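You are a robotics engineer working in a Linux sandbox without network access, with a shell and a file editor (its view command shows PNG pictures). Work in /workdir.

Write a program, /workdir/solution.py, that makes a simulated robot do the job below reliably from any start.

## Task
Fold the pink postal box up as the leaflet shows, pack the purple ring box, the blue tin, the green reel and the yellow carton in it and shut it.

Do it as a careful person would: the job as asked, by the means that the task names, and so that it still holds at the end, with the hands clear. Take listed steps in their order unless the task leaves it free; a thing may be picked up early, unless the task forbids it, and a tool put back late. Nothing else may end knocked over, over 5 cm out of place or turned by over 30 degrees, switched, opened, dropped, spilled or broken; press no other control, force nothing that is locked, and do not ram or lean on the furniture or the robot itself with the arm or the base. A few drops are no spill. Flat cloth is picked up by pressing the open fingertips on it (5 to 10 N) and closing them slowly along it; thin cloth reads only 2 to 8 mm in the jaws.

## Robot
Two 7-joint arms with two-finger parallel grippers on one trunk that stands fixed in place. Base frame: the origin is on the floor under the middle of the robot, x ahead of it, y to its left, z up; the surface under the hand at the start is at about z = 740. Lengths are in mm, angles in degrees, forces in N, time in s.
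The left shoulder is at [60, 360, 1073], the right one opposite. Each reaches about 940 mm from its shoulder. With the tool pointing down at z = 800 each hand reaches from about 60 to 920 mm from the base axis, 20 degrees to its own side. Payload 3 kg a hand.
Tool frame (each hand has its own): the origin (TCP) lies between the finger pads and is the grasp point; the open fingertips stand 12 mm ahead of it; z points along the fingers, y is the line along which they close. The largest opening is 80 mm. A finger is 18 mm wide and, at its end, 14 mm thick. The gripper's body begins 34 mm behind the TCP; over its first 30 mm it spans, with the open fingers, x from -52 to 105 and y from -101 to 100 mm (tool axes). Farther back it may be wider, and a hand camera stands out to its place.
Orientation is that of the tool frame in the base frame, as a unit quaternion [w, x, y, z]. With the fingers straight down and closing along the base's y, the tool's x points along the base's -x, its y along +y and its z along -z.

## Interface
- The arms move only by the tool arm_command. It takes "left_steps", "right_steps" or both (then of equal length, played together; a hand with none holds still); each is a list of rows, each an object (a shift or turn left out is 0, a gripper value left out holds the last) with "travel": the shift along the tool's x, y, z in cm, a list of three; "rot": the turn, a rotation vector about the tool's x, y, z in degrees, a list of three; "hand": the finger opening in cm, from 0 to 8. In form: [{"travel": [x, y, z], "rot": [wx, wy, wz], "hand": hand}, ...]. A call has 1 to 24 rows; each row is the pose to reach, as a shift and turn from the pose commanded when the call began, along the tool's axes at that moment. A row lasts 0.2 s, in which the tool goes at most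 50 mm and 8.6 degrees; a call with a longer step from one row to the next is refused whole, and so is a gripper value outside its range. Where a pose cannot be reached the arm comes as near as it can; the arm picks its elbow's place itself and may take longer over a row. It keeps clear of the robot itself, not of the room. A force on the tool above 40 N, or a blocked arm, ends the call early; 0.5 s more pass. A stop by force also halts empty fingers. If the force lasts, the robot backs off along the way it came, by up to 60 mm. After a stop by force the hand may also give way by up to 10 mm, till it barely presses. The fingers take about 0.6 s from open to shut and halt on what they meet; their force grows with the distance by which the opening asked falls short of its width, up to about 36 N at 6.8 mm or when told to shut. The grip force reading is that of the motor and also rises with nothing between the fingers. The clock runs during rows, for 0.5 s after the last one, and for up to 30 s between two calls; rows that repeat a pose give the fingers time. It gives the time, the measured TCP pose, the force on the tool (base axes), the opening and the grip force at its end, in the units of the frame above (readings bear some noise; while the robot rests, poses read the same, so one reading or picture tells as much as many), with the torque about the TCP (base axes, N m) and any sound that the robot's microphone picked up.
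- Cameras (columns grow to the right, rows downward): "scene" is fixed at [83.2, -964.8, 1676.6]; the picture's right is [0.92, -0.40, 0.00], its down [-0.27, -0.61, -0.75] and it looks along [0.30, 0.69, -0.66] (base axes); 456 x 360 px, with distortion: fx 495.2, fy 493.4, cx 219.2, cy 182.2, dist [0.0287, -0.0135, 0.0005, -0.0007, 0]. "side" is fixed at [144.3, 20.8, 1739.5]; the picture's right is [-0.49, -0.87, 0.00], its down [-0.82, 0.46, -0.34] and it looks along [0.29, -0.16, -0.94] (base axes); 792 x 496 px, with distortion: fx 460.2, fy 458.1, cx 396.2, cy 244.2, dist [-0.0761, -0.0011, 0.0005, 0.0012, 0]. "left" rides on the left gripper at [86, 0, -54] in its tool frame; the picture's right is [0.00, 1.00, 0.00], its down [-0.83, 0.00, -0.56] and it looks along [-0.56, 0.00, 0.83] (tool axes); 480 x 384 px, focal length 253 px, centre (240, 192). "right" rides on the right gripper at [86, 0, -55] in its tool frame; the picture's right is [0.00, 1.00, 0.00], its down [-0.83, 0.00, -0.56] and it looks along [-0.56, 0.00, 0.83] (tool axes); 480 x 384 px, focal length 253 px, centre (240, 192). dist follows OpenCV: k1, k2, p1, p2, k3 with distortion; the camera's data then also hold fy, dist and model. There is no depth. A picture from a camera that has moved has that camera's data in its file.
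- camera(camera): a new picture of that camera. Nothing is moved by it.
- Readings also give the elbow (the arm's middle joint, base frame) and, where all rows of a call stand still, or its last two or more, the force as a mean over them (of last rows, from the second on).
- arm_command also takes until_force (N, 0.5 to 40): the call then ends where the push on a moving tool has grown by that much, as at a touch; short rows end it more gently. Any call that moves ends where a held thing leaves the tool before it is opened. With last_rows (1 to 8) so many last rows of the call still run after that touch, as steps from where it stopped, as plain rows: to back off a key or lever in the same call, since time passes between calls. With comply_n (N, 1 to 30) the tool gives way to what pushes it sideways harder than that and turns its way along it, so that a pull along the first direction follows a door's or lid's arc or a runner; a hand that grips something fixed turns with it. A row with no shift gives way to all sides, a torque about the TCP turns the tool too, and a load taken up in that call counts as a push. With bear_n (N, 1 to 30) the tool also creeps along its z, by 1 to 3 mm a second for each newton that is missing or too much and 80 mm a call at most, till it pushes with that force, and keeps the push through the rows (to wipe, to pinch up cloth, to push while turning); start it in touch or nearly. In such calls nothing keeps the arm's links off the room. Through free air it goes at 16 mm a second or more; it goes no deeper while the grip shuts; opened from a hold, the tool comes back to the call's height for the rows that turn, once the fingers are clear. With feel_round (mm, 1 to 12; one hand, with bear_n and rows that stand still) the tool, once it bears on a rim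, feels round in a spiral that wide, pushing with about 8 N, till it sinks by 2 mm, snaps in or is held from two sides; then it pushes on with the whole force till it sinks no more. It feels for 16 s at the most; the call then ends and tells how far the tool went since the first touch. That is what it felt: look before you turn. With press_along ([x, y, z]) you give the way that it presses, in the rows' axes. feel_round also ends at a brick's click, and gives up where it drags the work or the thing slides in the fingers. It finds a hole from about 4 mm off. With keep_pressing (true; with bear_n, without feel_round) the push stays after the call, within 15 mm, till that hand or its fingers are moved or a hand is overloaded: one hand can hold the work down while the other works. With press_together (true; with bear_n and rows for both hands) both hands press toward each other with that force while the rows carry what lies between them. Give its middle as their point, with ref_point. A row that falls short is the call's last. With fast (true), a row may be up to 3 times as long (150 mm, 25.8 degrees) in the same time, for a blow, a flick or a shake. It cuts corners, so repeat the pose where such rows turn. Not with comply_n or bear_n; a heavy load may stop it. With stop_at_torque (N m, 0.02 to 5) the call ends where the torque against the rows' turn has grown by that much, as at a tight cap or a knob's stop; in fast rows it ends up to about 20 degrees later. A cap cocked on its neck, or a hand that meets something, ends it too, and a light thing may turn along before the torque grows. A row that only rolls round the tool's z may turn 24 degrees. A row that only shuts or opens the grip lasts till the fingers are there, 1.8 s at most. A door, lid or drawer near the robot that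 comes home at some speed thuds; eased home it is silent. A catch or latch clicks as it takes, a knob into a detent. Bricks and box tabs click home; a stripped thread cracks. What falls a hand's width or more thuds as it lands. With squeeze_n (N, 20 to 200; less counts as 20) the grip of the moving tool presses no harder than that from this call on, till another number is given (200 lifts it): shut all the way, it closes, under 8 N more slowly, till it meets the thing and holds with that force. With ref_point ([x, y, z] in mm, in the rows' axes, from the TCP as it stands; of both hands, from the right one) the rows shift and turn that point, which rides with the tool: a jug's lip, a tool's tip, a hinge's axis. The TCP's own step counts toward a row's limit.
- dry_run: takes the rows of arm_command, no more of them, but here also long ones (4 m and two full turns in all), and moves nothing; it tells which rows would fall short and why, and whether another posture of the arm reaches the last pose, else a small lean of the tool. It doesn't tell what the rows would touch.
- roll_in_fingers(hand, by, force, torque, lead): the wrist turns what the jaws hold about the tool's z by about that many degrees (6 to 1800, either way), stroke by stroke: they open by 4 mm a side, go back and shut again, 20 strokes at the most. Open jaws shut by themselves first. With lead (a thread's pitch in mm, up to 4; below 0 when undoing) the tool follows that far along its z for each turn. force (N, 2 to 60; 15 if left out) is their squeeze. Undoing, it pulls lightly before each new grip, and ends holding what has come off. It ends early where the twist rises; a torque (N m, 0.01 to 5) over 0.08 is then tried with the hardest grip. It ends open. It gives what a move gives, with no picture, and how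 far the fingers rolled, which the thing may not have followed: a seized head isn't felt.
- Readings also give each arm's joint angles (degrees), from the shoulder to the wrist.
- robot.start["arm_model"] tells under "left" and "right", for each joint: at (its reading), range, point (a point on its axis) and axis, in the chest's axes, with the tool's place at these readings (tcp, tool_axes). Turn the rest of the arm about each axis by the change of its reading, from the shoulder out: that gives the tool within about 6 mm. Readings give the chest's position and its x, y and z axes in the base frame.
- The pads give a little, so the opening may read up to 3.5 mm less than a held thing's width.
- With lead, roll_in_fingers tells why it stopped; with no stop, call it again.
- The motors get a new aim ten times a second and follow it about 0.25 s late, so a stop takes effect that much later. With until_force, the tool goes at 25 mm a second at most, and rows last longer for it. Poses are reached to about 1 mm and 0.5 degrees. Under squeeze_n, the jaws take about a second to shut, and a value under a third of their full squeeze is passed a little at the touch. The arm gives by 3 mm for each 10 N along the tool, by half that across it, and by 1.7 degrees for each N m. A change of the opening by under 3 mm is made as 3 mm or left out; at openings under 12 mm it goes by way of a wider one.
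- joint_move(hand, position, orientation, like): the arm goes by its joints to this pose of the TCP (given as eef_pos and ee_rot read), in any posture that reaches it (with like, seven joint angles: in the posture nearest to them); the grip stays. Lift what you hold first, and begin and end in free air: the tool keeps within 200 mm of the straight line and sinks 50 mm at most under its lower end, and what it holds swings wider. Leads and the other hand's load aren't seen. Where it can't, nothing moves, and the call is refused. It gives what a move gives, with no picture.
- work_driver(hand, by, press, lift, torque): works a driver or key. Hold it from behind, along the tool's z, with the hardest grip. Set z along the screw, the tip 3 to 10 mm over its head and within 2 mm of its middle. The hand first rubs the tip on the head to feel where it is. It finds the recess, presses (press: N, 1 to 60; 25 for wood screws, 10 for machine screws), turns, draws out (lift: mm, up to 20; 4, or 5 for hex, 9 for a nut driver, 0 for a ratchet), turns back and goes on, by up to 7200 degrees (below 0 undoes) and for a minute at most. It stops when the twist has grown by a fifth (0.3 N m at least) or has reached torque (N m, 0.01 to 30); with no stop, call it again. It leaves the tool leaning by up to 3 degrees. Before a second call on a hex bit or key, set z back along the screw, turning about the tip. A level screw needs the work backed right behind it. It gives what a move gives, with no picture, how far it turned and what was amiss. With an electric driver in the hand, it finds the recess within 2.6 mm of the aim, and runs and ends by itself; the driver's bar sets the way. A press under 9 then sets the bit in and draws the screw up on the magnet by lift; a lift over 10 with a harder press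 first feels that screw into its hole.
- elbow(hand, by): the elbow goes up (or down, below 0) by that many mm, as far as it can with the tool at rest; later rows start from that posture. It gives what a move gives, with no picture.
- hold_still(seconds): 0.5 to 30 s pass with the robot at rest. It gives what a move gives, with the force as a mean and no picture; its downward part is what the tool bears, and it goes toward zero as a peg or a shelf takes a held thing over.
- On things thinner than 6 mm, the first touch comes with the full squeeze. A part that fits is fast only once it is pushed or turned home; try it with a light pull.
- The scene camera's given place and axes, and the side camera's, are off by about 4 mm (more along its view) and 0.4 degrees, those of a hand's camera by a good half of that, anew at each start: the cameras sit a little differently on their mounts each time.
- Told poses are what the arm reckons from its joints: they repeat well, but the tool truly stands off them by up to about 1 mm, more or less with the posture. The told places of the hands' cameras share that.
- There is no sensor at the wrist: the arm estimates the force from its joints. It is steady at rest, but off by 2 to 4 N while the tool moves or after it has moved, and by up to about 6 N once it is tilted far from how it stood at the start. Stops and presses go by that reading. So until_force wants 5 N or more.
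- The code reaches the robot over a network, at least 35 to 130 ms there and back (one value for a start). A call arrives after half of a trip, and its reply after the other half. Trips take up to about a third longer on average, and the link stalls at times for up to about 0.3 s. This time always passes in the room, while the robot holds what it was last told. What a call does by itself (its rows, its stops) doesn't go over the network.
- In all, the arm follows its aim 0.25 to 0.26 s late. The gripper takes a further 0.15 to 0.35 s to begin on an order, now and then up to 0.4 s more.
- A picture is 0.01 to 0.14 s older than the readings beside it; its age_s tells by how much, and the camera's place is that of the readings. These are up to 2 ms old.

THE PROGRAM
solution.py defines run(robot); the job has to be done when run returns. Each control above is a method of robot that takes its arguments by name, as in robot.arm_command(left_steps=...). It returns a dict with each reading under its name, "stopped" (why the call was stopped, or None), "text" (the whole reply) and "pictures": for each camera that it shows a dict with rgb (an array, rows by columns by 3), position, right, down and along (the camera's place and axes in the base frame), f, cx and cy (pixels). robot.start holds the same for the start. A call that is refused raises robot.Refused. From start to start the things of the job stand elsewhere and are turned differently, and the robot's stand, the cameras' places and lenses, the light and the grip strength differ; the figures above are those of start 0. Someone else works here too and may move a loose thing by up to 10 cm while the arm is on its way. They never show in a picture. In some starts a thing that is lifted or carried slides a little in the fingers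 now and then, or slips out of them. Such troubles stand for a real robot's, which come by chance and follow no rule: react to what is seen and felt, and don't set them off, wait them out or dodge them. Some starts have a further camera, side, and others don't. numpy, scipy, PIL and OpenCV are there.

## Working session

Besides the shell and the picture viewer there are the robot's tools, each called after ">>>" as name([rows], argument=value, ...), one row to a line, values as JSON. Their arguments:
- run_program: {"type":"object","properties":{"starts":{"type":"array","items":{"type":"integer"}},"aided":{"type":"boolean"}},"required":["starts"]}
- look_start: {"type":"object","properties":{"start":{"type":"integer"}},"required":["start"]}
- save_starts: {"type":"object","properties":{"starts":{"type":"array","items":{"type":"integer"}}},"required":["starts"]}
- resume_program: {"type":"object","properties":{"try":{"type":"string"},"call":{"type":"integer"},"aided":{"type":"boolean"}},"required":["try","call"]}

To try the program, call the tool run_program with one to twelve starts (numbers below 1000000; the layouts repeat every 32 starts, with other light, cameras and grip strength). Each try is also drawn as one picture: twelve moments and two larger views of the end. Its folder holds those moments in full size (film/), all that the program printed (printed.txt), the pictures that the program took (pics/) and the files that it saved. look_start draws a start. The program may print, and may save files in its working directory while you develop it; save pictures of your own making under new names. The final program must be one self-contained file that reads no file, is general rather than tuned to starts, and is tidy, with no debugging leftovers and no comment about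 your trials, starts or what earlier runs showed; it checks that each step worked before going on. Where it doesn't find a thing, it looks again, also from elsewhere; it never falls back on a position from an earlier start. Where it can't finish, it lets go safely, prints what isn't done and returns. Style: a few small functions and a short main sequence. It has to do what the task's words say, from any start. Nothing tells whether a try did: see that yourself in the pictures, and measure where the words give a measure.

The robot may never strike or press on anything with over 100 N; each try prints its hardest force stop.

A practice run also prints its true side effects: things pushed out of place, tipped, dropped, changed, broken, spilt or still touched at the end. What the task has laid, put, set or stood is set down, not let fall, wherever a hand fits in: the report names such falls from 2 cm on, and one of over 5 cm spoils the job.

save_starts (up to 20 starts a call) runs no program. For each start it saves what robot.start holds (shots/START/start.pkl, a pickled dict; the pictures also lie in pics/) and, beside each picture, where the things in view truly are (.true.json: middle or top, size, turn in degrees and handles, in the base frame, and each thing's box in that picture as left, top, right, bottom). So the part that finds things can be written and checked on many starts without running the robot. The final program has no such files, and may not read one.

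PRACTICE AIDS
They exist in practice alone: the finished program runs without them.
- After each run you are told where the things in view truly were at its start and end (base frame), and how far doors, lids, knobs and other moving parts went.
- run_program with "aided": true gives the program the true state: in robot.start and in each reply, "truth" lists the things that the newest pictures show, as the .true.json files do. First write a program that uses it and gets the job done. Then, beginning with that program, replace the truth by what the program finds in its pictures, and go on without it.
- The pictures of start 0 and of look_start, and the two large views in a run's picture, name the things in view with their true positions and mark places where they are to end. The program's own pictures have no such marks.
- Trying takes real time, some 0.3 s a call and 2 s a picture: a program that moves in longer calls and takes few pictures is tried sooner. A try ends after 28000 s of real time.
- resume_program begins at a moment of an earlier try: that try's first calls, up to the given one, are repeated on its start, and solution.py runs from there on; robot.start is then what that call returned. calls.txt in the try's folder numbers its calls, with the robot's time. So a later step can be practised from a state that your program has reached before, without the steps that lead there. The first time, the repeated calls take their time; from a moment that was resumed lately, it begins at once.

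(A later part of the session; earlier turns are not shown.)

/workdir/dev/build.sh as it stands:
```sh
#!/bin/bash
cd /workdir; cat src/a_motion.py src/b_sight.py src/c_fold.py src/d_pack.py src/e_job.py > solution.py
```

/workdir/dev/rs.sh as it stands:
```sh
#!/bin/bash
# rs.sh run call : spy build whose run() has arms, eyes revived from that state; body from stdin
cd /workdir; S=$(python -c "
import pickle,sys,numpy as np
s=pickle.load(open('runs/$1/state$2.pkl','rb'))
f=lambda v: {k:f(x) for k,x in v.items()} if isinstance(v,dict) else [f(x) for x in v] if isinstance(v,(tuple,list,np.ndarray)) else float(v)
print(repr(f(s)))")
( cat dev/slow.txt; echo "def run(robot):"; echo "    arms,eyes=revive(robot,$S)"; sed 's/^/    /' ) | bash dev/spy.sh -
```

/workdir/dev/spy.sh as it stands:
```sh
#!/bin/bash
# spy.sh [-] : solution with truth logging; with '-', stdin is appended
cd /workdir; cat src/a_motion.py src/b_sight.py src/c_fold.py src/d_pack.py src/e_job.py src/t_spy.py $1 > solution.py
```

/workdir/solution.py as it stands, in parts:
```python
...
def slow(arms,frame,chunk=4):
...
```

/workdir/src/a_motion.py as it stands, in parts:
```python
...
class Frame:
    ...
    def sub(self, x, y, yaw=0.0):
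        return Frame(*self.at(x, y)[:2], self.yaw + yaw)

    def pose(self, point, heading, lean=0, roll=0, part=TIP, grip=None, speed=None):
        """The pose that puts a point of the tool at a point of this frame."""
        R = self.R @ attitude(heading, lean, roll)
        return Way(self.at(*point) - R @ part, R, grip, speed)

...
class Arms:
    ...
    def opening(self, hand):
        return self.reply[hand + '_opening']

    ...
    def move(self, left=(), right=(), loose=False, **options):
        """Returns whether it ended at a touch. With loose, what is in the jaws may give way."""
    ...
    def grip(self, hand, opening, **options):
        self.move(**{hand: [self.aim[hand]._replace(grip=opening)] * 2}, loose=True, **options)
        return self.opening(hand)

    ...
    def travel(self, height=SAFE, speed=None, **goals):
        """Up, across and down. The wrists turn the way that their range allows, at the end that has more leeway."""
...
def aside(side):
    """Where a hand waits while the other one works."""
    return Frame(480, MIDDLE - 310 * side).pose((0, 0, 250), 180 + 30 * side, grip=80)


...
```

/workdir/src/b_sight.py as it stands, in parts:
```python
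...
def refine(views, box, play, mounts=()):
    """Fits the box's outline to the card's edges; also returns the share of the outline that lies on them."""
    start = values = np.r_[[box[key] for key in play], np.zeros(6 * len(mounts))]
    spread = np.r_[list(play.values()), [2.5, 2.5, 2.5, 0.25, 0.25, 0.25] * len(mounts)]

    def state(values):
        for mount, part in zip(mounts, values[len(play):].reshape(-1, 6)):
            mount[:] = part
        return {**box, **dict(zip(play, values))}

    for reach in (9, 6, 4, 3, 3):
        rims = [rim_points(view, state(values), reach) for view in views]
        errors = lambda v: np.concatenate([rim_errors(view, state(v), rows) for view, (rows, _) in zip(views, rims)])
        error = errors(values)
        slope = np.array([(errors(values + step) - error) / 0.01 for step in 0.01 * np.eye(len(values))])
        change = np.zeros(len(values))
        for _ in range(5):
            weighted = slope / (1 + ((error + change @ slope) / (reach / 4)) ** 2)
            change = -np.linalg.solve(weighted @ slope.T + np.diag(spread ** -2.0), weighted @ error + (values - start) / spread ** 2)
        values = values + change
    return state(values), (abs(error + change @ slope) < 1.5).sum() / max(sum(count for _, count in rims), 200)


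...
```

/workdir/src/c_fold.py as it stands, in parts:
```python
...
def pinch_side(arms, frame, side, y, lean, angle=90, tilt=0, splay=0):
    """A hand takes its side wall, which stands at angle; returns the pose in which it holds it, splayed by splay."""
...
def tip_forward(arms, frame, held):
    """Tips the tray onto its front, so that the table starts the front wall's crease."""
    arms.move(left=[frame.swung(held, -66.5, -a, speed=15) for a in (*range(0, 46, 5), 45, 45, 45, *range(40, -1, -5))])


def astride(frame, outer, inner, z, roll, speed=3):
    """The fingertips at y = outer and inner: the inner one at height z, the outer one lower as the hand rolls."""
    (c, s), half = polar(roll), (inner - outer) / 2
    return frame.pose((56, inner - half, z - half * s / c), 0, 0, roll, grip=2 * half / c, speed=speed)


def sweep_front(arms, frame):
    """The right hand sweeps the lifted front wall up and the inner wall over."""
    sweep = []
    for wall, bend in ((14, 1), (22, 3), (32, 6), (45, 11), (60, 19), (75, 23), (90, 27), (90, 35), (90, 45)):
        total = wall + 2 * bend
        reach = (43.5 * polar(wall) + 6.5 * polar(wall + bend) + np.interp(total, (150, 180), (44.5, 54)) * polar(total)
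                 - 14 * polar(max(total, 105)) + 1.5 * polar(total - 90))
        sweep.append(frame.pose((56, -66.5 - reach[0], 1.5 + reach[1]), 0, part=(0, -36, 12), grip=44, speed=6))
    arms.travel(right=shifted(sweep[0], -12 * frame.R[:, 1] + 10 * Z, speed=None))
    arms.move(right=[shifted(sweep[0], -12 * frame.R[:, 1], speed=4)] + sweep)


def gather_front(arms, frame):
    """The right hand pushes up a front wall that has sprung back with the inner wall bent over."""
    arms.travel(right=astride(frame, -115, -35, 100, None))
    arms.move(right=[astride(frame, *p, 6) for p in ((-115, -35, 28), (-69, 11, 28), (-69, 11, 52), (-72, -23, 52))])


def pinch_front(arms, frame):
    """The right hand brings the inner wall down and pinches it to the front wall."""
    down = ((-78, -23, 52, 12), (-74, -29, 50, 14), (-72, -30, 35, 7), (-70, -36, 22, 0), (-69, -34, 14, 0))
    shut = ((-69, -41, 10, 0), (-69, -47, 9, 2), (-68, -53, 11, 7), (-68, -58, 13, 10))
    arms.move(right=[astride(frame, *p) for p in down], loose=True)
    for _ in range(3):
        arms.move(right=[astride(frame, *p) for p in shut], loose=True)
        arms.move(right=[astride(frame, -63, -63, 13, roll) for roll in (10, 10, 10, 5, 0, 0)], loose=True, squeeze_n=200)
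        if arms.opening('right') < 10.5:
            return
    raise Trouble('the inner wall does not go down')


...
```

>>> resume_program(try="093_start20", call=158, aided=true)

```text
start 20: the program ran to its end; ended at 465 s after 68 calls; force stops 0; side effects: postal front is still touched; postal inner is still touched; postal left side is still touched; picture: runs/099_start20/film.png
truly, at the start (base frame, mm): pink postal box middle [607.0, -99.0, 741.0], turned -95.0 degrees; purple ring box middle [691.0, 208.0, 755.0], turned 66.0 degrees; pink postal box inside top [608.0, -100.0, 743.0], turned -95.0 degrees; blue tin middle [736.0, 125.0, 751.0], turned -72.0 degrees; green reel middle [616.0, -460.0, 750.0], turned 57.0 degrees; yellow carton middle [706.0, -287.0, 751.0], turned -171.0 degrees; pink postal box right front ear middle [506.0, -209.0, 741.0], turned to -0.0 degrees (shut 90.0, open 0.0); pink postal box right side middle [596.0, -217.0, 741.0], turned to 0.0 degrees (shut 90.0, open 0.0); pink postal box front wall middle [519.0, -92.0, 741.0], turned to -0.0 degrees (shut 90.0, open 0.0); pink postal box right back ear middle [684.0, -224.0, 741.0], turned to 0.0 degrees (shut 90.0, open 0.0); pink postal box wall top middle [494.0, -90.0, 741.0], turned to -0.0 degrees (shut 90.0, open 0.0); pink postal box inner wall middle [469.0, -88.0, 741.0], turned to 0.0 degrees (shut 90.0, open 0.0); pink postal box left side middle [617.0, 18.0, 741.0], turned to 0.0 degrees (shut 90.0, open 0.0); pink postal box left back ear middle [704.0, 11.0, 741.0], turned to 0.0 degrees (shut 90.0, open 0.0); pink postal box left front ear middle [527.0, 26.0, 741.0], turned to -0.0 degrees (shut 90.0, open 0.0); pink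 postal box back wall middle [694.0, -107.0, 741.0], turned to -0.0 degrees (shut 90.0, open 0.0)
truly, at the end (base frame, mm): pink postal box middle [573.0, -39.0, 743.0], turned -89.0 degrees; purple ring box middle [665.0, 345.0, 755.0], turned 90.0 degrees; pink postal box inside top [575.0, -39.0, 744.0], turned -89.0 degrees; blue tin middle [513.0, 344.0, 751.0], turned -58.0 degrees; green reel middle [616.0, -460.0, 750.0], turned 57.0 degrees; yellow carton middle [468.0, -423.0, 751.0], turned -90.0 degrees; pink postal box right front ear middle [511.0, -110.0, 766.0], turned to 89.6 degrees (shut 90.0, open 0.0); pink postal box left side middle [571.0, 58.0, 763.0], turned to 90.7 degrees (shut 90.0, open 0.0); pink postal box left back ear middle [636.0, 35.0, 763.0], turned to 87.7 degrees (shut 90.0, open 0.0); pink postal box front wall middle [507.0, -40.0, 765.0], turned to 89.9 degrees (shut 90.0, open 0.0); pink postal box inner wall middle [513.0, -40.0, 767.0], turned to 108.7 degrees (shut 90.0, open 0.0); pink postal box wall top middle [510.0, -40.0, 787.0], turned to 71.4 degrees (shut 90.0, open 0.0); pink postal box right side middle [576.0, -135.0, 766.0], turned to 88.2 degrees (shut 90.0, open 0.0); pink postal box left front ear middle [508.0, 29.0, 763.0], turned to 89.6 degrees (shut 90.0, open 0.0); pink postal box back wall middle [661.0, -36.0, 743.0], turned to 0.2 degrees (shut 90.0, open 0.0); pink postal box right back ear middle [639.0, -110.0, 766.0], turned to 88.0 degrees (shut 90.0, open 0.0)
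truly, parts that move: pink postal box right front ear turns from 90 (shut) to 0 (open) degrees: -0 at the start, -0 to 151.3 on the way, 89.6 at the end; pink postal box right side turns from 90 (shut) to 0 (open) degrees: 0 at the start, 0 to 131.3 on the way, 88.2 at the end; pink postal box front wall turns from 90 (shut) to 0 (open) degrees: -0 at the start, -0 to 91.7 on the way, 89.9 at the end; pink postal box right back ear turns from 90 (shut) to 0 (open) degrees: 0 at the start, 0 to 152.7 on the way, 88 at the end; pink postal box wall top turns from 90 (shut) to 0 (open) degrees: -0 at the start, -0 to 98.1 on the way, 71.4 at the end; pink postal box inner wall turns from 90 (shut) to 0 (open) degrees: 0 at the start, 0 to 108.7 on the way, 108.7 at the end; pink postal box left side turns from 90 (shut) to 0 (open) degrees: 0 at the start, 0 to 133.4 on the way, 90.7 at the end; pink postal box left back ear turns from 90 (shut) to 0 (open) degrees: 0 at the start, 0 to 151.7 on the way, 87.7 at the end
3/15 R 57 -54 59 o56 F 1 -3 5 | f91 t57 i20 ear 111 100 d 2 12 6  
6/15 R 55 -53 55 o42 F -3 -1 11 | f91 t68 i23 ear 101 99 d 2 7 3  
9/15 R 55 -51 44 o34 F -2 0 6 | f90 t94 i26 ear 93 93 d 2 5 2  
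12/15 R 56 -51 36 o34 F -2 2 6 | f90 t97 i33 ear 91 92 d -0 2 1  
15/15 R 56 -50 28 o34 F -1 1 6 | f90 t98 i40 ear 90 91 d -0 1 -0  
3/8 R 56 -55 23 o24 F 0 2 5 | f89 t97 i58 ear 89 89 d -1 1 0  
6/8 R 56 -60 23 o22 F -1 4 3 | f88 t95 i62 ear 89 89 d -0 -1 -1  
8/8 R 56 -63 24 o21 F -3 5 0 | f88 t94 i64 ear 89 89 d 1 -2 -1  
3/6 R 56 -63 24 o21 F -4 5 0 | f88 t93 i65 ear 89 89 d 1 -2 -1  
6/6 R 56 -61 26 o21 F -3 4 1 | f88 t92 i66 ear 89 89 d 0 -2 -1  
3/9 R 57 -56 22 o28 F -1 1 1 | f88 t92 i61 ear 89 89 d -0 0 -1  
6/9 R 57 -60 22 o21 F -1 3 1 | f88 t90 i70 ear 89 89 d -0 -1 -1  
9/9 R 57 -65 23 o17 F -2 2 0 | f88 t79 i87 ear 89 89 d 0 -2 -1  
3/6 R 56 -65 24 o17 F -2 2 -1 | f88 t78 i88 ear 89 89 d -0 -2 -1  
6/6 R 56 -63 24 o16 F -2 4 1 | f88 t76 i91 ear 89 89 d -0 -1 -1  
3/9 R 57 -55 22 o29 F -1 0 2 | f87 t74 i81 ear 89 89 d -1 1 -0  
6/9 R 57 -60 20 o18 F 0 1 0 | f88 t78 i88 ear 89 89 d -1 0 -0  
9/9 R 56 -64 23 o15 F -1 3 -1 | f88 t73 i97 ear 89 89 d -0 -1 -1  
3/6 R 56 -65 24 o14 F -2 3 -1 | f88 t73 i98 ear 89 89 d 0 -2 -1  
6/6 R 57 -63 24 o9 F -2 0 -1 | f89 t71 i108 ear 89 89 d -0 1 -0
```

```bash
cd /workdir; python - <<'E'
import sys; sys.path.insert(0,'dev'); from ed import sub
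sub('c_fold.py','''((-78, -23, 52, 12), (-74, -29, 50, 14), (-72, -30, 35, 7), (-70, -36, 22, 0), (-69, -34, 14, 0))
    shut = ((-69, -41, 10, 0), (-69, -47, 9, 2), (-68, -53, 11, 7), (-68, -58, 13, 10))''','''((-82, -42, 51, 10), (-74, -42, 39, 5), (-71, -45, 30, 0), (-72, -34, 14, -8))
    shut = ((-72, -41, 11, -8), (-71, -47, 11, -6), (-69, -53, 12, -2), (-68, -58, 12, 0))''',
'''        arms.move(right=[astride(frame, -63, -63, 13, roll) for roll in (10, 10, 10, 5, 0, 0)], loose=True, squeeze_n=200)
        if arms.opening('right') < 10.5:''','''        if arms.grip('right', 0, squeeze_n=200) < 10.5:''',"    for _ in range(3):\n        arms.move(right=[astride","    for _ in range(5):\n        arms.move(right=[astride")
E
cat > dev/front.txt <<'E'
frame=eyes.frame
arms.travel(right=aside(1))
held = pinch_side(arms, frame, -1, 25, 15, eyes.box['left side'])
tip_forward(arms, frame, held)
try:
    sweep_front(arms, frame)
    slow(arms,frame,3)
    pinch_front(arms, frame)
except Trouble as t: print(t)
E
bash dev/rs.sh 093_start20 158 < dev/front.txt
```

```text
(no output)
```

>>> resume_program(try="093_start20", call=158, aided=true)

```text
start 20: the program ran to its end; ended at 439 s after 20 calls; force stops 1, the hardest at 45 N; side effects: postal inner is still touched; postal left side is still touched; picture: runs/100_start20/film.png
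truly, at the start (base frame, mm): pink postal box middle [607.0, -99.0, 741.0], turned -95.0 degrees; purple ring box middle [691.0, 208.0, 755.0], turned 66.0 degrees; pink postal box inside top [608.0, -100.0, 743.0], turned -95.0 degrees; blue tin middle [736.0, 125.0, 751.0], turned -72.0 degrees; green reel middle [616.0, -460.0, 750.0], turned 57.0 degrees; yellow carton middle [706.0, -287.0, 751.0], turned -171.0 degrees; pink postal box right front ear middle [506.0, -209.0, 741.0], turned to -0.0 degrees (shut 90.0, open 0.0); pink postal box right side middle [596.0, -217.0, 741.0], turned to 0.0 degrees (shut 90.0, open 0.0); pink postal box front wall middle [519.0, -92.0, 741.0], turned to -0.0 degrees (shut 90.0, open 0.0); pink postal box right back ear middle [684.0, -224.0, 741.0], turned to 0.0 degrees (shut 90.0, open 0.0); pink postal box wall top middle [494.0, -90.0, 741.0], turned to -0.0 degrees (shut 90.0, open 0.0); pink postal box inner wall middle [469.0, -88.0, 741.0], turned to 0.0 degrees (shut 90.0, open 0.0); pink postal box left side middle [617.0, 18.0, 741.0], turned to 0.0 degrees (shut 90.0, open 0.0); pink postal box left back ear middle [704.0, 11.0, 741.0], turned to 0.0 degrees (shut 90.0, open 0.0); pink postal box left front ear middle [527.0, 26.0, 741.0], turned to -0.0 degrees (shut 90.0, open 0.0); pink postal box back wall middle [694.0, -107.0, 741.0], turned to -0.0 degrees (shut 90.0, open 0.0)
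truly, at the end (base frame, mm): pink postal box middle [576.0, -40.0, 741.0], turned -87.0 degrees; pink postal box inside top [578.0, -40.0, 743.0], turned -87.0 degrees; green reel middle [616.0, -460.0, 750.0], turned 57.0 degrees; yellow carton middle [468.0, -423.0, 751.0], turned -90.0 degrees; pink postal box left side middle [571.0, 56.0, 763.0], turned to 90.0 degrees (shut 90.0, open 0.0); pink postal box right front ear middle [521.0, -113.0, 763.0], turned to 99.3 degrees (shut 90.0, open 0.0); pink postal box left back ear middle [636.0, 35.0, 763.0], turned to 87.8 degrees (shut 90.0, open 0.0); pink postal box inner wall middle [523.0, -43.0, 784.0], turned to 12.6 degrees (shut 90.0, open 0.0); pink postal box wall top middle [499.0, -44.0, 783.0], turned to 95.2 degrees (shut 90.0, open 0.0); pink postal box front wall middle [503.0, -44.0, 762.0], turned to 71.2 degrees (shut 90.0, open 0.0); pink postal box right side middle [581.0, -136.0, 763.0], turned to 89.8 degrees (shut 90.0, open 0.0); pink postal box left front ear middle [509.0, 26.0, 763.0], turned to 89.9 degrees (shut 90.0, open 0.0); pink postal box back wall middle [664.0, -35.0, 741.0], turned to 0.0 degrees (shut 90.0, open 0.0); pink postal box right back ear middle [644.0, -109.0, 763.0], turned to 88.2 degrees (shut 90.0, open 0.0); pink postal box left lid wing middle [744.0, 77.0, 742.0], turned to 0.3 degrees (shut 90.0, open 0.0); pink postal box lid middle [747.0, -31.0, 742.0], turned to 0.0 degrees (shut 90.0, open 0.0)
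truly, parts that move: pink postal box right front ear turns from 90 (shut) to 0 (open) degrees: -0 at the start, -0 to 104.4 on the way, 99.3 at the end; pink postal box right side turns from 90 (shut) to 0 (open) degrees: 0 at the start, 0 to 89.9 on the way, 89.8 at the end; pink postal box front wall turns from 90 (shut) to 0 (open) degrees: -0 at the start, -0 to 76.8 on the way, 71.2 at the end; pink postal box right back ear turns from 90 (shut) to 0 (open) degrees: 0 at the start, 0 to 88.5 on the way, 88.2 at the end; pink postal box wall top turns from 90 (shut) to 0 (open) degrees: -0 at the start, -0 to 96.9 on the way, 95.2 at the end; pink postal box inner wall turns from 90 (shut) to 0 (open) degrees: 0 at the start, 0 to 14.4 on the way, 12.6 at the end; pink postal box left side turns from 90 (shut) to 0 (open) degrees: 0 at the start, 0 to 90.4 on the way, 90 at the end; pink postal box left back ear turns from 90 (shut) to 0 (open) degrees: 0 at the start, 0 to 87.9 on the way, 87.8 at the end
3/16 R 56 -64 61 o41 F -3 1 4 | f70 t86 i11 ear 88 96 d 2 5 2  
6/16 R 56 -59 57 o32 F -1 -3 14 | f68 t96 i9 ear 91 99 d 1 4 2  
9/16 R 56 -56 57 o29 F 3 -5 29 | f70 t95 i12 ear 93 102 d 1 4 2  
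 #18 stopped in row 3 (right hand): the force on the tool passed its limit at 45 N 
12/16 R 55 -54 58 o29 F -3 1 3 | f71 t95 i12 ear 89 99 d 1 4 1  
stopped in row 3 (right hand): the force on the tool passed its limit at 45 N (the readings are from after the stop); the commanded pose is now the measured one
```

```bash
cd /workdir; python - <<'E'
import sys,re; sys.path.insert(0,'dev'); from ed import sub
s=open('src/c_fold.py').read()
a=s.index('def astride'); b=s.index('def sweep_front')
s=s[:a]+'''def astride(frame, outer, inner, speed=3):
    """The tips of the open fingers on either side of the front wall, each at its y and z."""
    gap, rise = np.subtract(inner, outer)
    return frame.pose((56, *np.add(inner, outer) / 2), 0, 0, np.degrees(np.arctan2(rise, gap)), grip=np.hypot(gap, rise), speed=speed)


'''+s[b:]
a=s.index('    down = ((-82'); b=s.index("        if arms.grip('right', 0, squeeze_n=200) < 10.5")
s=s[:a]+'''    down = (((-96, 51), (-36, 51)), ((-94, 37), (-36, 51)), ((-70, 38), (-38, 50)), ((-70, 33), (-40, 39)), ((-70, 29), (-43, 29)),
            ((-72, 19), (-34, 14)))
    shut = (((-72, 15), (-41, 11)), ((-71, 13.5), (-47, 11)), ((-69, 12.5), (-53, 12)), ((-68, 12), (-58, 12)))
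    arms.move(right=[astride(frame, *p) for p in down], loose=True)
    for _ in range(5):
        arms.move(right=[astride(frame, *p) for p in shut], loose=True)
'''+s[b:]
open('src/c_fold.py','w').write(s)
E
sed -i "s/    slow(arms,frame,3)/    slow(arms,frame,3); arms.move(right=[arms.aim['right']])/" dev/front.txt
bash dev/rs.sh 093_start20 158 < dev/front.txt
```

```text
(no output)
```

>>> resume_program(try="093_start20", call=158, aided=true)

```text
start 20: the program ran to its end; ended at 455 s after 50 calls; force stops 0; side effects: postal front is still touched; postal inner is still touched; postal left side is still touched; picture: runs/101_start20/film.png
truly, at the start (base frame, mm): pink postal box middle [607.0, -99.0, 741.0], turned -95.0 degrees; purple ring box middle [691.0, 208.0, 755.0], turned 66.0 degrees; pink postal box inside top [608.0, -100.0, 743.0], turned -95.0 degrees; blue tin middle [736.0, 125.0, 751.0], turned -72.0 degrees; green reel middle [616.0, -460.0, 750.0], turned 57.0 degrees; yellow carton middle [706.0, -287.0, 751.0], turned -171.0 degrees; pink postal box right front ear middle [506.0, -209.0, 741.0], turned to -0.0 degrees (shut 90.0, open 0.0); pink postal box right side middle [596.0, -217.0, 741.0], turned to 0.0 degrees (shut 90.0, open 0.0); pink postal box front wall middle [519.0, -92.0, 741.0], turned to -0.0 degrees (shut 90.0, open 0.0); pink postal box right back ear middle [684.0, -224.0, 741.0], turned to 0.0 degrees (shut 90.0, open 0.0); pink postal box wall top middle [494.0, -90.0, 741.0], turned to -0.0 degrees (shut 90.0, open 0.0); pink postal box inner wall middle [469.0, -88.0, 741.0], turned to 0.0 degrees (shut 90.0, open 0.0); pink postal box left side middle [617.0, 18.0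, 741.0], turned to 0.0 degrees (shut 90.0, open 0.0); pink postal box left back ear middle [704.0, 11.0, 741.0], turned to 0.0 degrees (shut 90.0, open 0.0); pink postal box left front ear middle [527.0, 26.0, 741.0], turned to -0.0 degrees (shut 90.0, open 0.0); pink postal box back wall middle [694.0, -107.0, 741.0], turned to -0.0 degrees (shut 90.0, open 0.0)
truly, at the end (base frame, mm): pink postal box middle [572.0, -38.0, 742.0], turned -89.0 degrees; pink postal box inside top [574.0, -38.0, 743.0], turned -89.0 degrees; blue tin middle [513.0, 344.0, 751.0], turned -58.0 degrees; green reel middle [616.0, -460.0, 750.0], turned 57.0 degrees; yellow carton middle [468.0, -423.0, 751.0], turned -90.0 degrees; pink postal box right front ear middle [510.0, -110.0, 764.0], turned to 89.9 degrees (shut 90.0, open 0.0); pink postal box left side middle [571.0, 58.0, 763.0], turned to 90.0 degrees (shut 90.0, open 0.0); pink postal box left back ear middle [635.0, 35.0, 763.0], turned to 87.7 degrees (shut 90.0, open 0.0); pink postal box inner wall middle [513.0, -39.0, 766.0], turned to 108.9 degrees (shut 90.0, open 0.0); pink postal box front wall middle [506.0, -40.0, 763.0], turned to 89.8 degrees (shut 90.0, open 0.0); pink postal box wall top middle [509.0, -40.0, 786.0], turned to 69.5 degrees (shut 90.0, open 0.0); pink postal box right side middle [574.0, -136.0, 763.0], turned to 88.0 degrees (shut 90.0, open 0.0); pink postal box left front ear middle [508.0, 30.0, 763.0], turned to 89.6 degrees (shut 90.0, open 0.0); pink postal box back wall middle [661.0, -37.0, 742.0], turned to -0.0 degrees (shut 90.0, open 0.0); pink postal box right back ear middle [638.0, -110.0, 764.0], turned to 88.1 degrees (shut 90.0, open 0.0); pink postal box left lid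 wing middle [744.0, 73.0, 742.0], turned to 0.6 degrees (shut 90.0, open 0.0)
truly, parts that move: pink postal box right front ear turns from 90 (shut) to 0 (open) degrees: -0 at the start, -0 to 100 on the way, 89.9 at the end; pink postal box right side turns from 90 (shut) to 0 (open) degrees: 0 at the start, 0 to 90.4 on the way, 88 at the end; pink postal box front wall turns from 90 (shut) to 0 (open) degrees: -0 at the start, -0 to 91.6 on the way, 89.8 at the end; pink postal box right back ear turns from 90 (shut) to 0 (open) degrees: 0 at the start, 0 to 88.5 on the way, 88.1 at the end; pink postal box wall top turns from 90 (shut) to 0 (open) degrees: -0 at the start, -0 to 98.1 on the way, 69.5 at the end; pink postal box inner wall turns from 90 (shut) to 0 (open) degrees: 0 at the start, 0 to 108.9 on the way, 108.9 at the end; pink postal box left side turns from 90 (shut) to 0 (open) degrees: 0 at the start, 0 to 90.1 on the way, 90 at the end; pink postal box left back ear turns from 90 (shut) to 0 (open) degrees: 0 at the start, 0 to 87.9 on the way, 87.7 at the end
1/1 R 56 -58 65 o43 F -1 -4 6 | f91 t56 i22 ear 113 100 d 1 9 4  
3/21 R 56 -65 64 o60 F -1 2 4 | f90 t61 i20 ear 98 98 d 2 9 5  
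6/21 R 56 -68 58 o60 F -3 -2 4 | f90 t57 i17 ear 96 98 d 2 9 4  
9/21 R 55 -60 58 o34 F -2 -4 6 | f90 t60 i17 ear 91 98 d 2 5 2  
12/21 R 55 -57 54 o31 F -3 1 9 | f90 t76 i17 ear 92 98 d 2 5 3  
15/21 R 55 -55 48 o28 F -2 0 13 | f90 t98 i23 ear 89 92 d 2 5 2  
18/21 R 56 -53 39 o39 F 0 1 7 | f90 t98 i32 ear 89 91 d 0 2 1  
21/21 R 56 -50 31 o39 F 0 2 4 | f90 t97 i40 ear 89 90 d -0 1 0  
3/5 R 56 -56 27 o25 F -1 3 6 | f90 t97 i57 ear 89 89 d -0 0 -0  
5/5 R 56 -61 27 o21 F -4 4 4 | f88 t93 i65 ear 89 89 d 0 -1 -1  
2/2 R 56 -61 27 o20 F -4 4 4 | f88 t93 i66 ear 89 89 d 0 -1 -1  
3/6 R 56 -55 26 o32 F -1 1 -1 | f88 t93 i57 ear 89 89 d -1 0 -1  
6/6 R 57 -63 26 o18 F -5 3 3 | f89 t77 i88 ear 89 90 d -0 -2 -1  
2/2 R 57 -64 25 o10 F -2 0 4 | f89 t69 i108 ear 89 89 d -1 0 -1
```

```bash
cd /workdir; sed -n '156,172p' runs/100_start20/calls.txt; bash dev/rs.sh 093_start20 158 <<'E'
frame=eyes.frame
try:
    slow(arms,frame,3); arms.move(right=[arms.aim['right']])
    pinch_front(arms, frame)
except Trouble as t: print(t)
E
```

```text
156 401.5 s arm_command
157 401.6 s camera
158 401.7 s camera
159 405.1 s arm_command
160 410.8 s arm_command
161 412.6 s arm_command
162 414.0 s arm_command
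163 419.1 s arm_command
164 424.4 s arm_command
165 429.8 s arm_command
166 433.2 s arm_command
167 434.4 s arm_command
168 434.6 s camera
169 434.7 s camera
170 435.9 s arm_command
171 436.0 s camera
172 436.1 s camera
```

>>> resume_program(try="100_start20", call=166, aided=true)

```text
start 20: the program ran to its end; ended at 444 s after 21 calls; force stops 1, the hardest at 54 N; side effects: postal inner is still touched; postal left side is still touched; picture: runs/102_start20/film.png
truly, at the start (base frame, mm): pink postal box middle [607.0, -99.0, 741.0], turned -95.0 degrees; purple ring box middle [691.0, 208.0, 755.0], turned 66.0 degrees; pink postal box inside top [608.0, -100.0, 743.0], turned -95.0 degrees; blue tin middle [736.0, 125.0, 751.0], turned -72.0 degrees; green reel middle [616.0, -460.0, 750.0], turned 57.0 degrees; yellow carton middle [706.0, -287.0, 751.0], turned -171.0 degrees; pink postal box right front ear middle [506.0, -209.0, 741.0], turned to -0.0 degrees (shut 90.0, open 0.0); pink postal box right side middle [596.0, -217.0, 741.0], turned to 0.0 degrees (shut 90.0, open 0.0); pink postal box front wall middle [519.0, -92.0, 741.0], turned to -0.0 degrees (shut 90.0, open 0.0); pink postal box right back ear middle [684.0, -224.0, 741.0], turned to 0.0 degrees (shut 90.0, open 0.0); pink postal box wall top middle [494.0, -90.0, 741.0], turned to -0.0 degrees (shut 90.0, open 0.0); pink postal box inner wall middle [469.0, -88.0, 741.0], turned to 0.0 degrees (shut 90.0, open 0.0); pink postal box left side middle [617.0, 18.0, 741.0], turned to 0.0 degrees (shut 90.0, open 0.0); pink postal box left back ear middle [704.0, 11.0, 741.0], turned to 0.0 degrees (shut 90.0, open 0.0); pink postal box left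 front ear middle [527.0, 26.0, 741.0], turned to -0.0 degrees (shut 90.0, open 0.0); pink postal box back wall middle [694.0, -107.0, 741.0], turned to -0.0 degrees (shut 90.0, open 0.0)
truly, at the end (base frame, mm): pink postal box middle [576.0, -40.0, 741.0], turned -87.0 degrees; pink postal box inside top [578.0, -40.0, 743.0], turned -87.0 degrees; green reel middle [616.0, -460.0, 750.0], turned 57.0 degrees; yellow carton middle [468.0, -423.0, 751.0], turned -90.0 degrees; pink postal box left side middle [572.0, 57.0, 763.0], turned to 89.9 degrees (shut 90.0, open 0.0); pink postal box right front ear middle [522.0, -112.0, 762.0], turned to 100.0 degrees (shut 90.0, open 0.0); pink postal box left back ear middle [637.0, 35.0, 763.0], turned to 87.7 degrees (shut 90.0, open 0.0); pink postal box wall top middle [506.0, -43.0, 784.0], turned to 92.3 degrees (shut 90.0, open 0.0); pink postal box inner wall middle [530.0, -42.0, 782.0], turned to 15.8 degrees (shut 90.0, open 0.0); pink postal box front wall middle [506.0, -43.0, 763.0], turned to 80.1 degrees (shut 90.0, open 0.0); pink postal box right side middle [581.0, -136.0, 763.0], turned to 91.4 degrees (shut 90.0, open 0.0); pink postal box left front ear middle [509.0, 26.0, 763.0], turned to 89.0 degrees (shut 90.0, open 0.0); pink postal box back wall middle [665.0, -35.0, 741.0], turned to 0.0 degrees (shut 90.0, open 0.0); pink postal box right back ear middle [644.0, -108.0, 762.0], turned to 88.2 degrees (shut 90.0, open 0.0); pink postal box left lid wing middle [745.0, 77.0, 742.0], turned to 0.3 degrees (shut 90.0, open 0.0); pink postal box lid middle [748.0, -31.0, 741.0], turned to -0.0 degrees (shut 90.0, open 0.0)
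truly, parts that move: pink postal box right front ear turns from 90 (shut) to 0 (open) degrees: -0 at the start, -0 to 106.3 on the way, 100 at the end; pink postal box right side turns from 90 (shut) to 0 (open) degrees: 0 at the start, 0 to 92.2 on the way, 91.4 at the end; pink postal box front wall turns from 90 (shut) to 0 (open) degrees: -0 at the start, -0 to 80.1 on the way, 80.1 at the end; pink postal box right back ear turns from 90 (shut) to 0 (open) degrees: 0 at the start, 0 to 88.5 on the way, 88.2 at the end; pink postal box wall top turns from 90 (shut) to 0 (open) degrees: -0 at the start, -0 to 95.8 on the way, 92.3 at the end; pink postal box inner wall turns from 90 (shut) to 0 (open) degrees: 0 at the start, 0 to 18 on the way, 15.8 at the end; pink postal box left side turns from 90 (shut) to 0 (open) degrees: 0 at the start, 0 to 90.4 on the way, 89.9 at the end; pink postal box left back ear turns from 90 (shut) to 0 (open) degrees: 0 at the start, 0 to 87.9 on the way, 87.7 at the end
1/1 R 56 -57 65 o44 F -1 2 4 | f76 t82 i12 ear 88 104 d 1 6 3  
3/22 R 56 -64 63 o60 F -1 2 4 | f79 t85 i9 ear 88 106 d 2 5 2  
6/22 R 56 -68 57 o60 F -1 0 4 | f76 t87 i8 ear 88 102 d 1 4 2  
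9/22 R 56 -64 55 o35 F -1 0 6 | f69 t94 i8 ear 88 96 d 1 4 2  
12/22 R 56 -59 52 o32 F 0 0 6 | f77 t95 i7 ear 88 101 d 1 4 2  
15/22 R 56 -56 52 o32 F 0 0 20 | f80 t91 i18 ear 91 104 d 1 4 2  
 #19 stopped in row 3 (right hand): the force on the tool passed its limit at 54 N 
18/22 R 56 -54 54 o39 F -2 1 3 | f80 t92 i15 ear 89 100 d 1 4 1  
stopped in row 3 (right hand): the force on the tool passed its limit at 54 N (the readings are from after the stop); the commanded pose is now the measured one
```

```bash
cd /workdir; python - <<'E'
import sys,re; sys.path.insert(0,'dev'); from ed import sub
s=open('src/c_fold.py').read()
a=s.index('def sweep_front'); b=s.index('def gather_front')
s=s[:a]+'''def sweep_front(arms, frame):
    """The right hand's far finger takes the lifted front wall up by its edge, then bends the inner wall over."""
    sweep = [frame.pose((56, y, z), 0, part=(0, -36, 12), grip=44, speed=6) for y, z in (
        (-174, 21), (-174, 12), (-158, 12), (-152, 27), (-141, 45), (-122, 66), (-98, 79), (-72, 85), (-48, 85), (-30, 75), (-22, 63), (-21, 52))]
    arms.travel(right=sweep[0]._replace(speed=None))
    arms.move(right=sweep[1:])


'''+s[b:]
open('src/c_fold.py','w').write(s)
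E
cat > dev/front.txt <<'E'
frame=eyes.frame
arms.travel(right=aside(1))
held = pinch_side(arms, frame, -1, 25, 15, eyes.box['left side'])
tip_forward(arms, frame, held)
tr=arms.travel
def travel(**k): tr(**k); slow(arms,frame,4)
arms.travel=travel
try:
    sweep_front(arms, frame)
    pinch_front(arms, frame)
except Trouble as t: print(t)
E
bash dev/rs.sh 093_start20 158 < dev/front.txt
```

```text
(no output)
```

>>> resume_program(try="093_start20", call=158, aided=true)

```text
start 20: the program ran to its end; ended at 461 s after 72 calls; force stops 0; side effects: postal front is still touched; postal inner is still touched; postal left side is still touched; picture: runs/103_start20/film.png
truly, at the start (base frame, mm): pink postal box middle [607.0, -99.0, 741.0], turned -95.0 degrees; purple ring box middle [691.0, 208.0, 755.0], turned 66.0 degrees; pink postal box inside top [608.0, -100.0, 743.0], turned -95.0 degrees; blue tin middle [736.0, 125.0, 751.0], turned -72.0 degrees; green reel middle [616.0, -460.0, 750.0], turned 57.0 degrees; yellow carton middle [706.0, -287.0, 751.0], turned -171.0 degrees; pink postal box right front ear middle [506.0, -209.0, 741.0], turned to -0.0 degrees (shut 90.0, open 0.0); pink postal box right side middle [596.0, -217.0, 741.0], turned to 0.0 degrees (shut 90.0, open 0.0); pink postal box front wall middle [519.0, -92.0, 741.0], turned to -0.0 degrees (shut 90.0, open 0.0); pink postal box right back ear middle [684.0, -224.0, 741.0], turned to 0.0 degrees (shut 90.0, open 0.0); pink postal box wall top middle [494.0, -90.0, 741.0], turned to -0.0 degrees (shut 90.0, open 0.0); pink postal box inner wall middle [469.0, -88.0, 741.0], turned to 0.0 degrees (shut 90.0, open 0.0); pink postal box left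 side middle [617.0, 18.0, 741.0], turned to 0.0 degrees (shut 90.0, open 0.0); pink postal box left back ear middle [704.0, 11.0, 741.0], turned to 0.0 degrees (shut 90.0, open 0.0); pink postal box left front ear middle [527.0, 26.0, 741.0], turned to -0.0 degrees (shut 90.0, open 0.0); pink postal box back wall middle [694.0, -107.0, 741.0], turned to -0.0 degrees (shut 90.0, open 0.0)
truly, at the end (base frame, mm): pink postal box middle [573.0, -39.0, 741.0], turned -89.0 degrees; pink postal box inside top [574.0, -39.0, 743.0], turned -89.0 degrees; blue tin middle [513.0, 344.0, 751.0], turned -58.0 degrees; green reel middle [616.0, -460.0, 750.0], turned 57.0 degrees; yellow carton middle [468.0, -423.0, 751.0], turned -90.0 degrees; pink postal box right front ear middle [511.0, -110.0, 764.0], turned to 89.6 degrees (shut 90.0, open 0.0); pink postal box left side middle [570.0, 58.0, 763.0], turned to 90.1 degrees (shut 90.0, open 0.0); pink postal box left back ear middle [635.0, 35.0, 763.0], turned to 87.7 degrees (shut 90.0, open 0.0); pink postal box inner wall middle [512.0, -40.0, 766.0], turned to 108.9 degrees (shut 90.0, open 0.0); pink postal box front wall middle [506.0, -40.0, 763.0], turned to 89.9 degrees (shut 90.0, open 0.0); pink postal box wall top middle [509.0, -40.0, 786.0], turned to 71.2 degrees (shut 90.0, open 0.0); pink postal box right side middle [575.0, -136.0, 763.0], turned to 88.2 degrees (shut 90.0, open 0.0); pink postal box left front ear middle [508.0, 29.0, 763.0], turned to 89.6 degrees (shut 90.0, open 0.0); pink postal box back wall middle [661.0, -37.0, 741.0], turned to -0.0 degrees (shut 90.0, open 0.0); pink postal box right back ear middle [638.0, -110.0, 764.0], turned to 88.2 degrees (shut 90.0, open 0.0);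 pink postal box left lid wing middle [744.0, 73.0, 742.0], turned to 0.1 degrees (shut 90.0, open 0.0)
truly, parts that move: pink postal box right front ear turns from 90 (shut) to 0 (open) degrees: -0 at the start, -0 to 99.6 on the way, 89.6 at the end; pink postal box right side turns from 90 (shut) to 0 (open) degrees: 0 at the start, 0 to 90.1 on the way, 88.2 at the end; pink postal box front wall turns from 90 (shut) to 0 (open) degrees: -0 at the start, -0 to 91.4 on the way, 89.9 at the end; pink postal box right back ear turns from 90 (shut) to 0 (open) degrees: 0 at the start, 0 to 88.5 on the way, 88.2 at the end; pink postal box wall top turns from 90 (shut) to 0 (open) degrees: -0 at the start, -0 to 97.7 on the way, 71.2 at the end; pink postal box inner wall turns from 90 (shut) to 0 (open) degrees: 0 at the start, 0 to 109 on the way, 108.9 at the end; pink postal box left side turns from 90 (shut) to 0 (open) degrees: 0 at the start, 0 to 90.1 on the way, 90.1 at the end; pink postal box left back ear turns from 90 (shut) to 0 (open) degrees: 0 at the start, 0 to 87.9 on the way, 87.7 at the end
4/40 R 56 -200 24 o44 F -1 0 1 | f0 t1 i1 ear 88 86 d 1 -0 0  
8/40 R 58 -190 38 o43 F 0 -3 -1 | f7 t4 i3 ear 88 86 d 0 2 1  
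12/40 R 58 -180 56 o43 F 1 -5 1 | f13 t10 i9 ear 88 86 d -1 4 1  
16/40 R 57 -163 74 o43 F 1 -5 2 | f29 t12 i11 ear 88 86 d -1 5 1  
20/40 R 57 -145 86 o43 F 1 -3 2 | f46 t12 i11 ear 88 86 d -1 6 1  
24/40 R 57 -124 94 o43 F 0 0 2 | f63 t10 i9 ear 88 86 d -0 5 2  
28/40 R 57 -102 97 o44 F -1 -1 1 | f81 t7 i6 ear 89 87 d 1 4 2  
32/40 R 56 -80 95 o43 F 0 -4 1 | f90 t12 i10 ear 94 92 d 1 5 2  
36/40 R 56 -63 84 o43 F 1 -3 3 | f91 t36 i13 ear 108 97 d 1 6 3  
40/40 R 56 -56 66 o44 F -2 0 4 | f91 t56 i23 ear 104 99 d 2 5 2  
4/22 R 56 -65 65 o60 F -3 1 3 | f90 t62 i20 ear 89 98 d 2 3 1  
8/22 R 56 -64 59 o35 F -1 2 8 | f81 t68 i21 ear 88 88 d 1 3 1  
12/22 R 56 -56 55 o31 F -3 1 6 | f88 t72 i19 ear 89 95 d 1 2 1  
16/22 R 56 -55 47 o28 F -2 2 7 | f87 t97 i21 ear 89 90 d 1 2 1  
20/22 R 56 -52 36 o38 F -1 2 5 | f87 t97 i36 ear 89 90 d 0 2 0  
22/22 R 56 -50 31 o38 F -1 2 4 | f88 t97 i41 ear 89 89 d 0 1 0  
4/5 R 56 -59 27 o21 F -1 3 2 | f88 t91 i68 ear 89 89 d 0 -1 -0  
5/5 R 56 -61 27 o18 F -4 4 4 | f88 t84 i79 ear 89 89 d 0 -1 -1  
2/2 R 56 -61 27 o18 F -4 3 4 | f88 t84 i79 ear 89 89 d 0 -1 -1  
4/6 R 57 -58 24 o24 F -1 2 0 | f88 t85 i76 ear 89 89 d -0 0 -1  
6/6 R 57 -63 25 o14 F 1 1 3 | f89 t72 i99 ear 89 90 d -0 -1 -1  
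2/2 R 57 -64 25 o9 F 0 1 4 | f89 t71 i108 ear 89 89 d -0 0 -0
```

```bash
cd /workdir && ls && ls src dev && wc -l src/*.py && cat dev/build.sh dev/spy.sh dev/rs.sh
```

```text
dev
pics
runs
shots
solution.py
src
start0
summ.py
dev:
build.sh
cam.py
data.py
ed.py
exp.py
fake.py
fk.py
front.txt
jl.py
last.sh
lib0.py
mk.sh
mk2.sh
mont.py
ortho.py
outline.py
pl.py
replay.py
res.sh
rs.sh
shut.txt
slow.txt
spy.sh
stage.py
ti.py
tv.py
v.py
wall.py
whole.txt

src:
a_motion.py
b_sight.py
c_fold.py
d_pack.py
e_job.py
t_aided.py
t_spy.py
  205 src/a_motion.py
  313 src/b_sight.py
  284 src/c_fold.py
   95 src/d_pack.py
  165 src/e_job.py
  112 src/t_aided.py
   73 src/t_spy.py
 1247 total
#!/bin/bash
cd /workdir; cat src/a_motion.py src/b_sight.py src/c_fold.py src/d_pack.py src/e_job.py > solution.py
#!/bin/bash
# spy.sh [-] : solution with truth logging; with '-', stdin is appended
cd /workdir; cat src/a_motion.py src/b_sight.py src/c_fold.py src/d_pack.py src/e_job.py src/t_spy.py $1 > solution.py
#!/bin/bash
# rs.sh run call : spy build whose run() has arms, eyes revived from that state; body from stdin
cd /workdir; S=$(python -c "
import pickle,sys,numpy as np
s=pickle.load(open('runs/$1/state$2.pkl','rb'))
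f=lambda v: {k:f(x) for k,x in v.items()} if isinstance(v,dict) else [f(x) for x in v] if isinstance(v,(tuple,list,np.ndarray)) else float(v)
print(repr(f(s)))")
( cat dev/slow.txt; echo "def run(robot):"; echo "    arms,eyes=revive(robot,$S)"; sed 's/^/    /' ) | bash dev/spy.sh -
```

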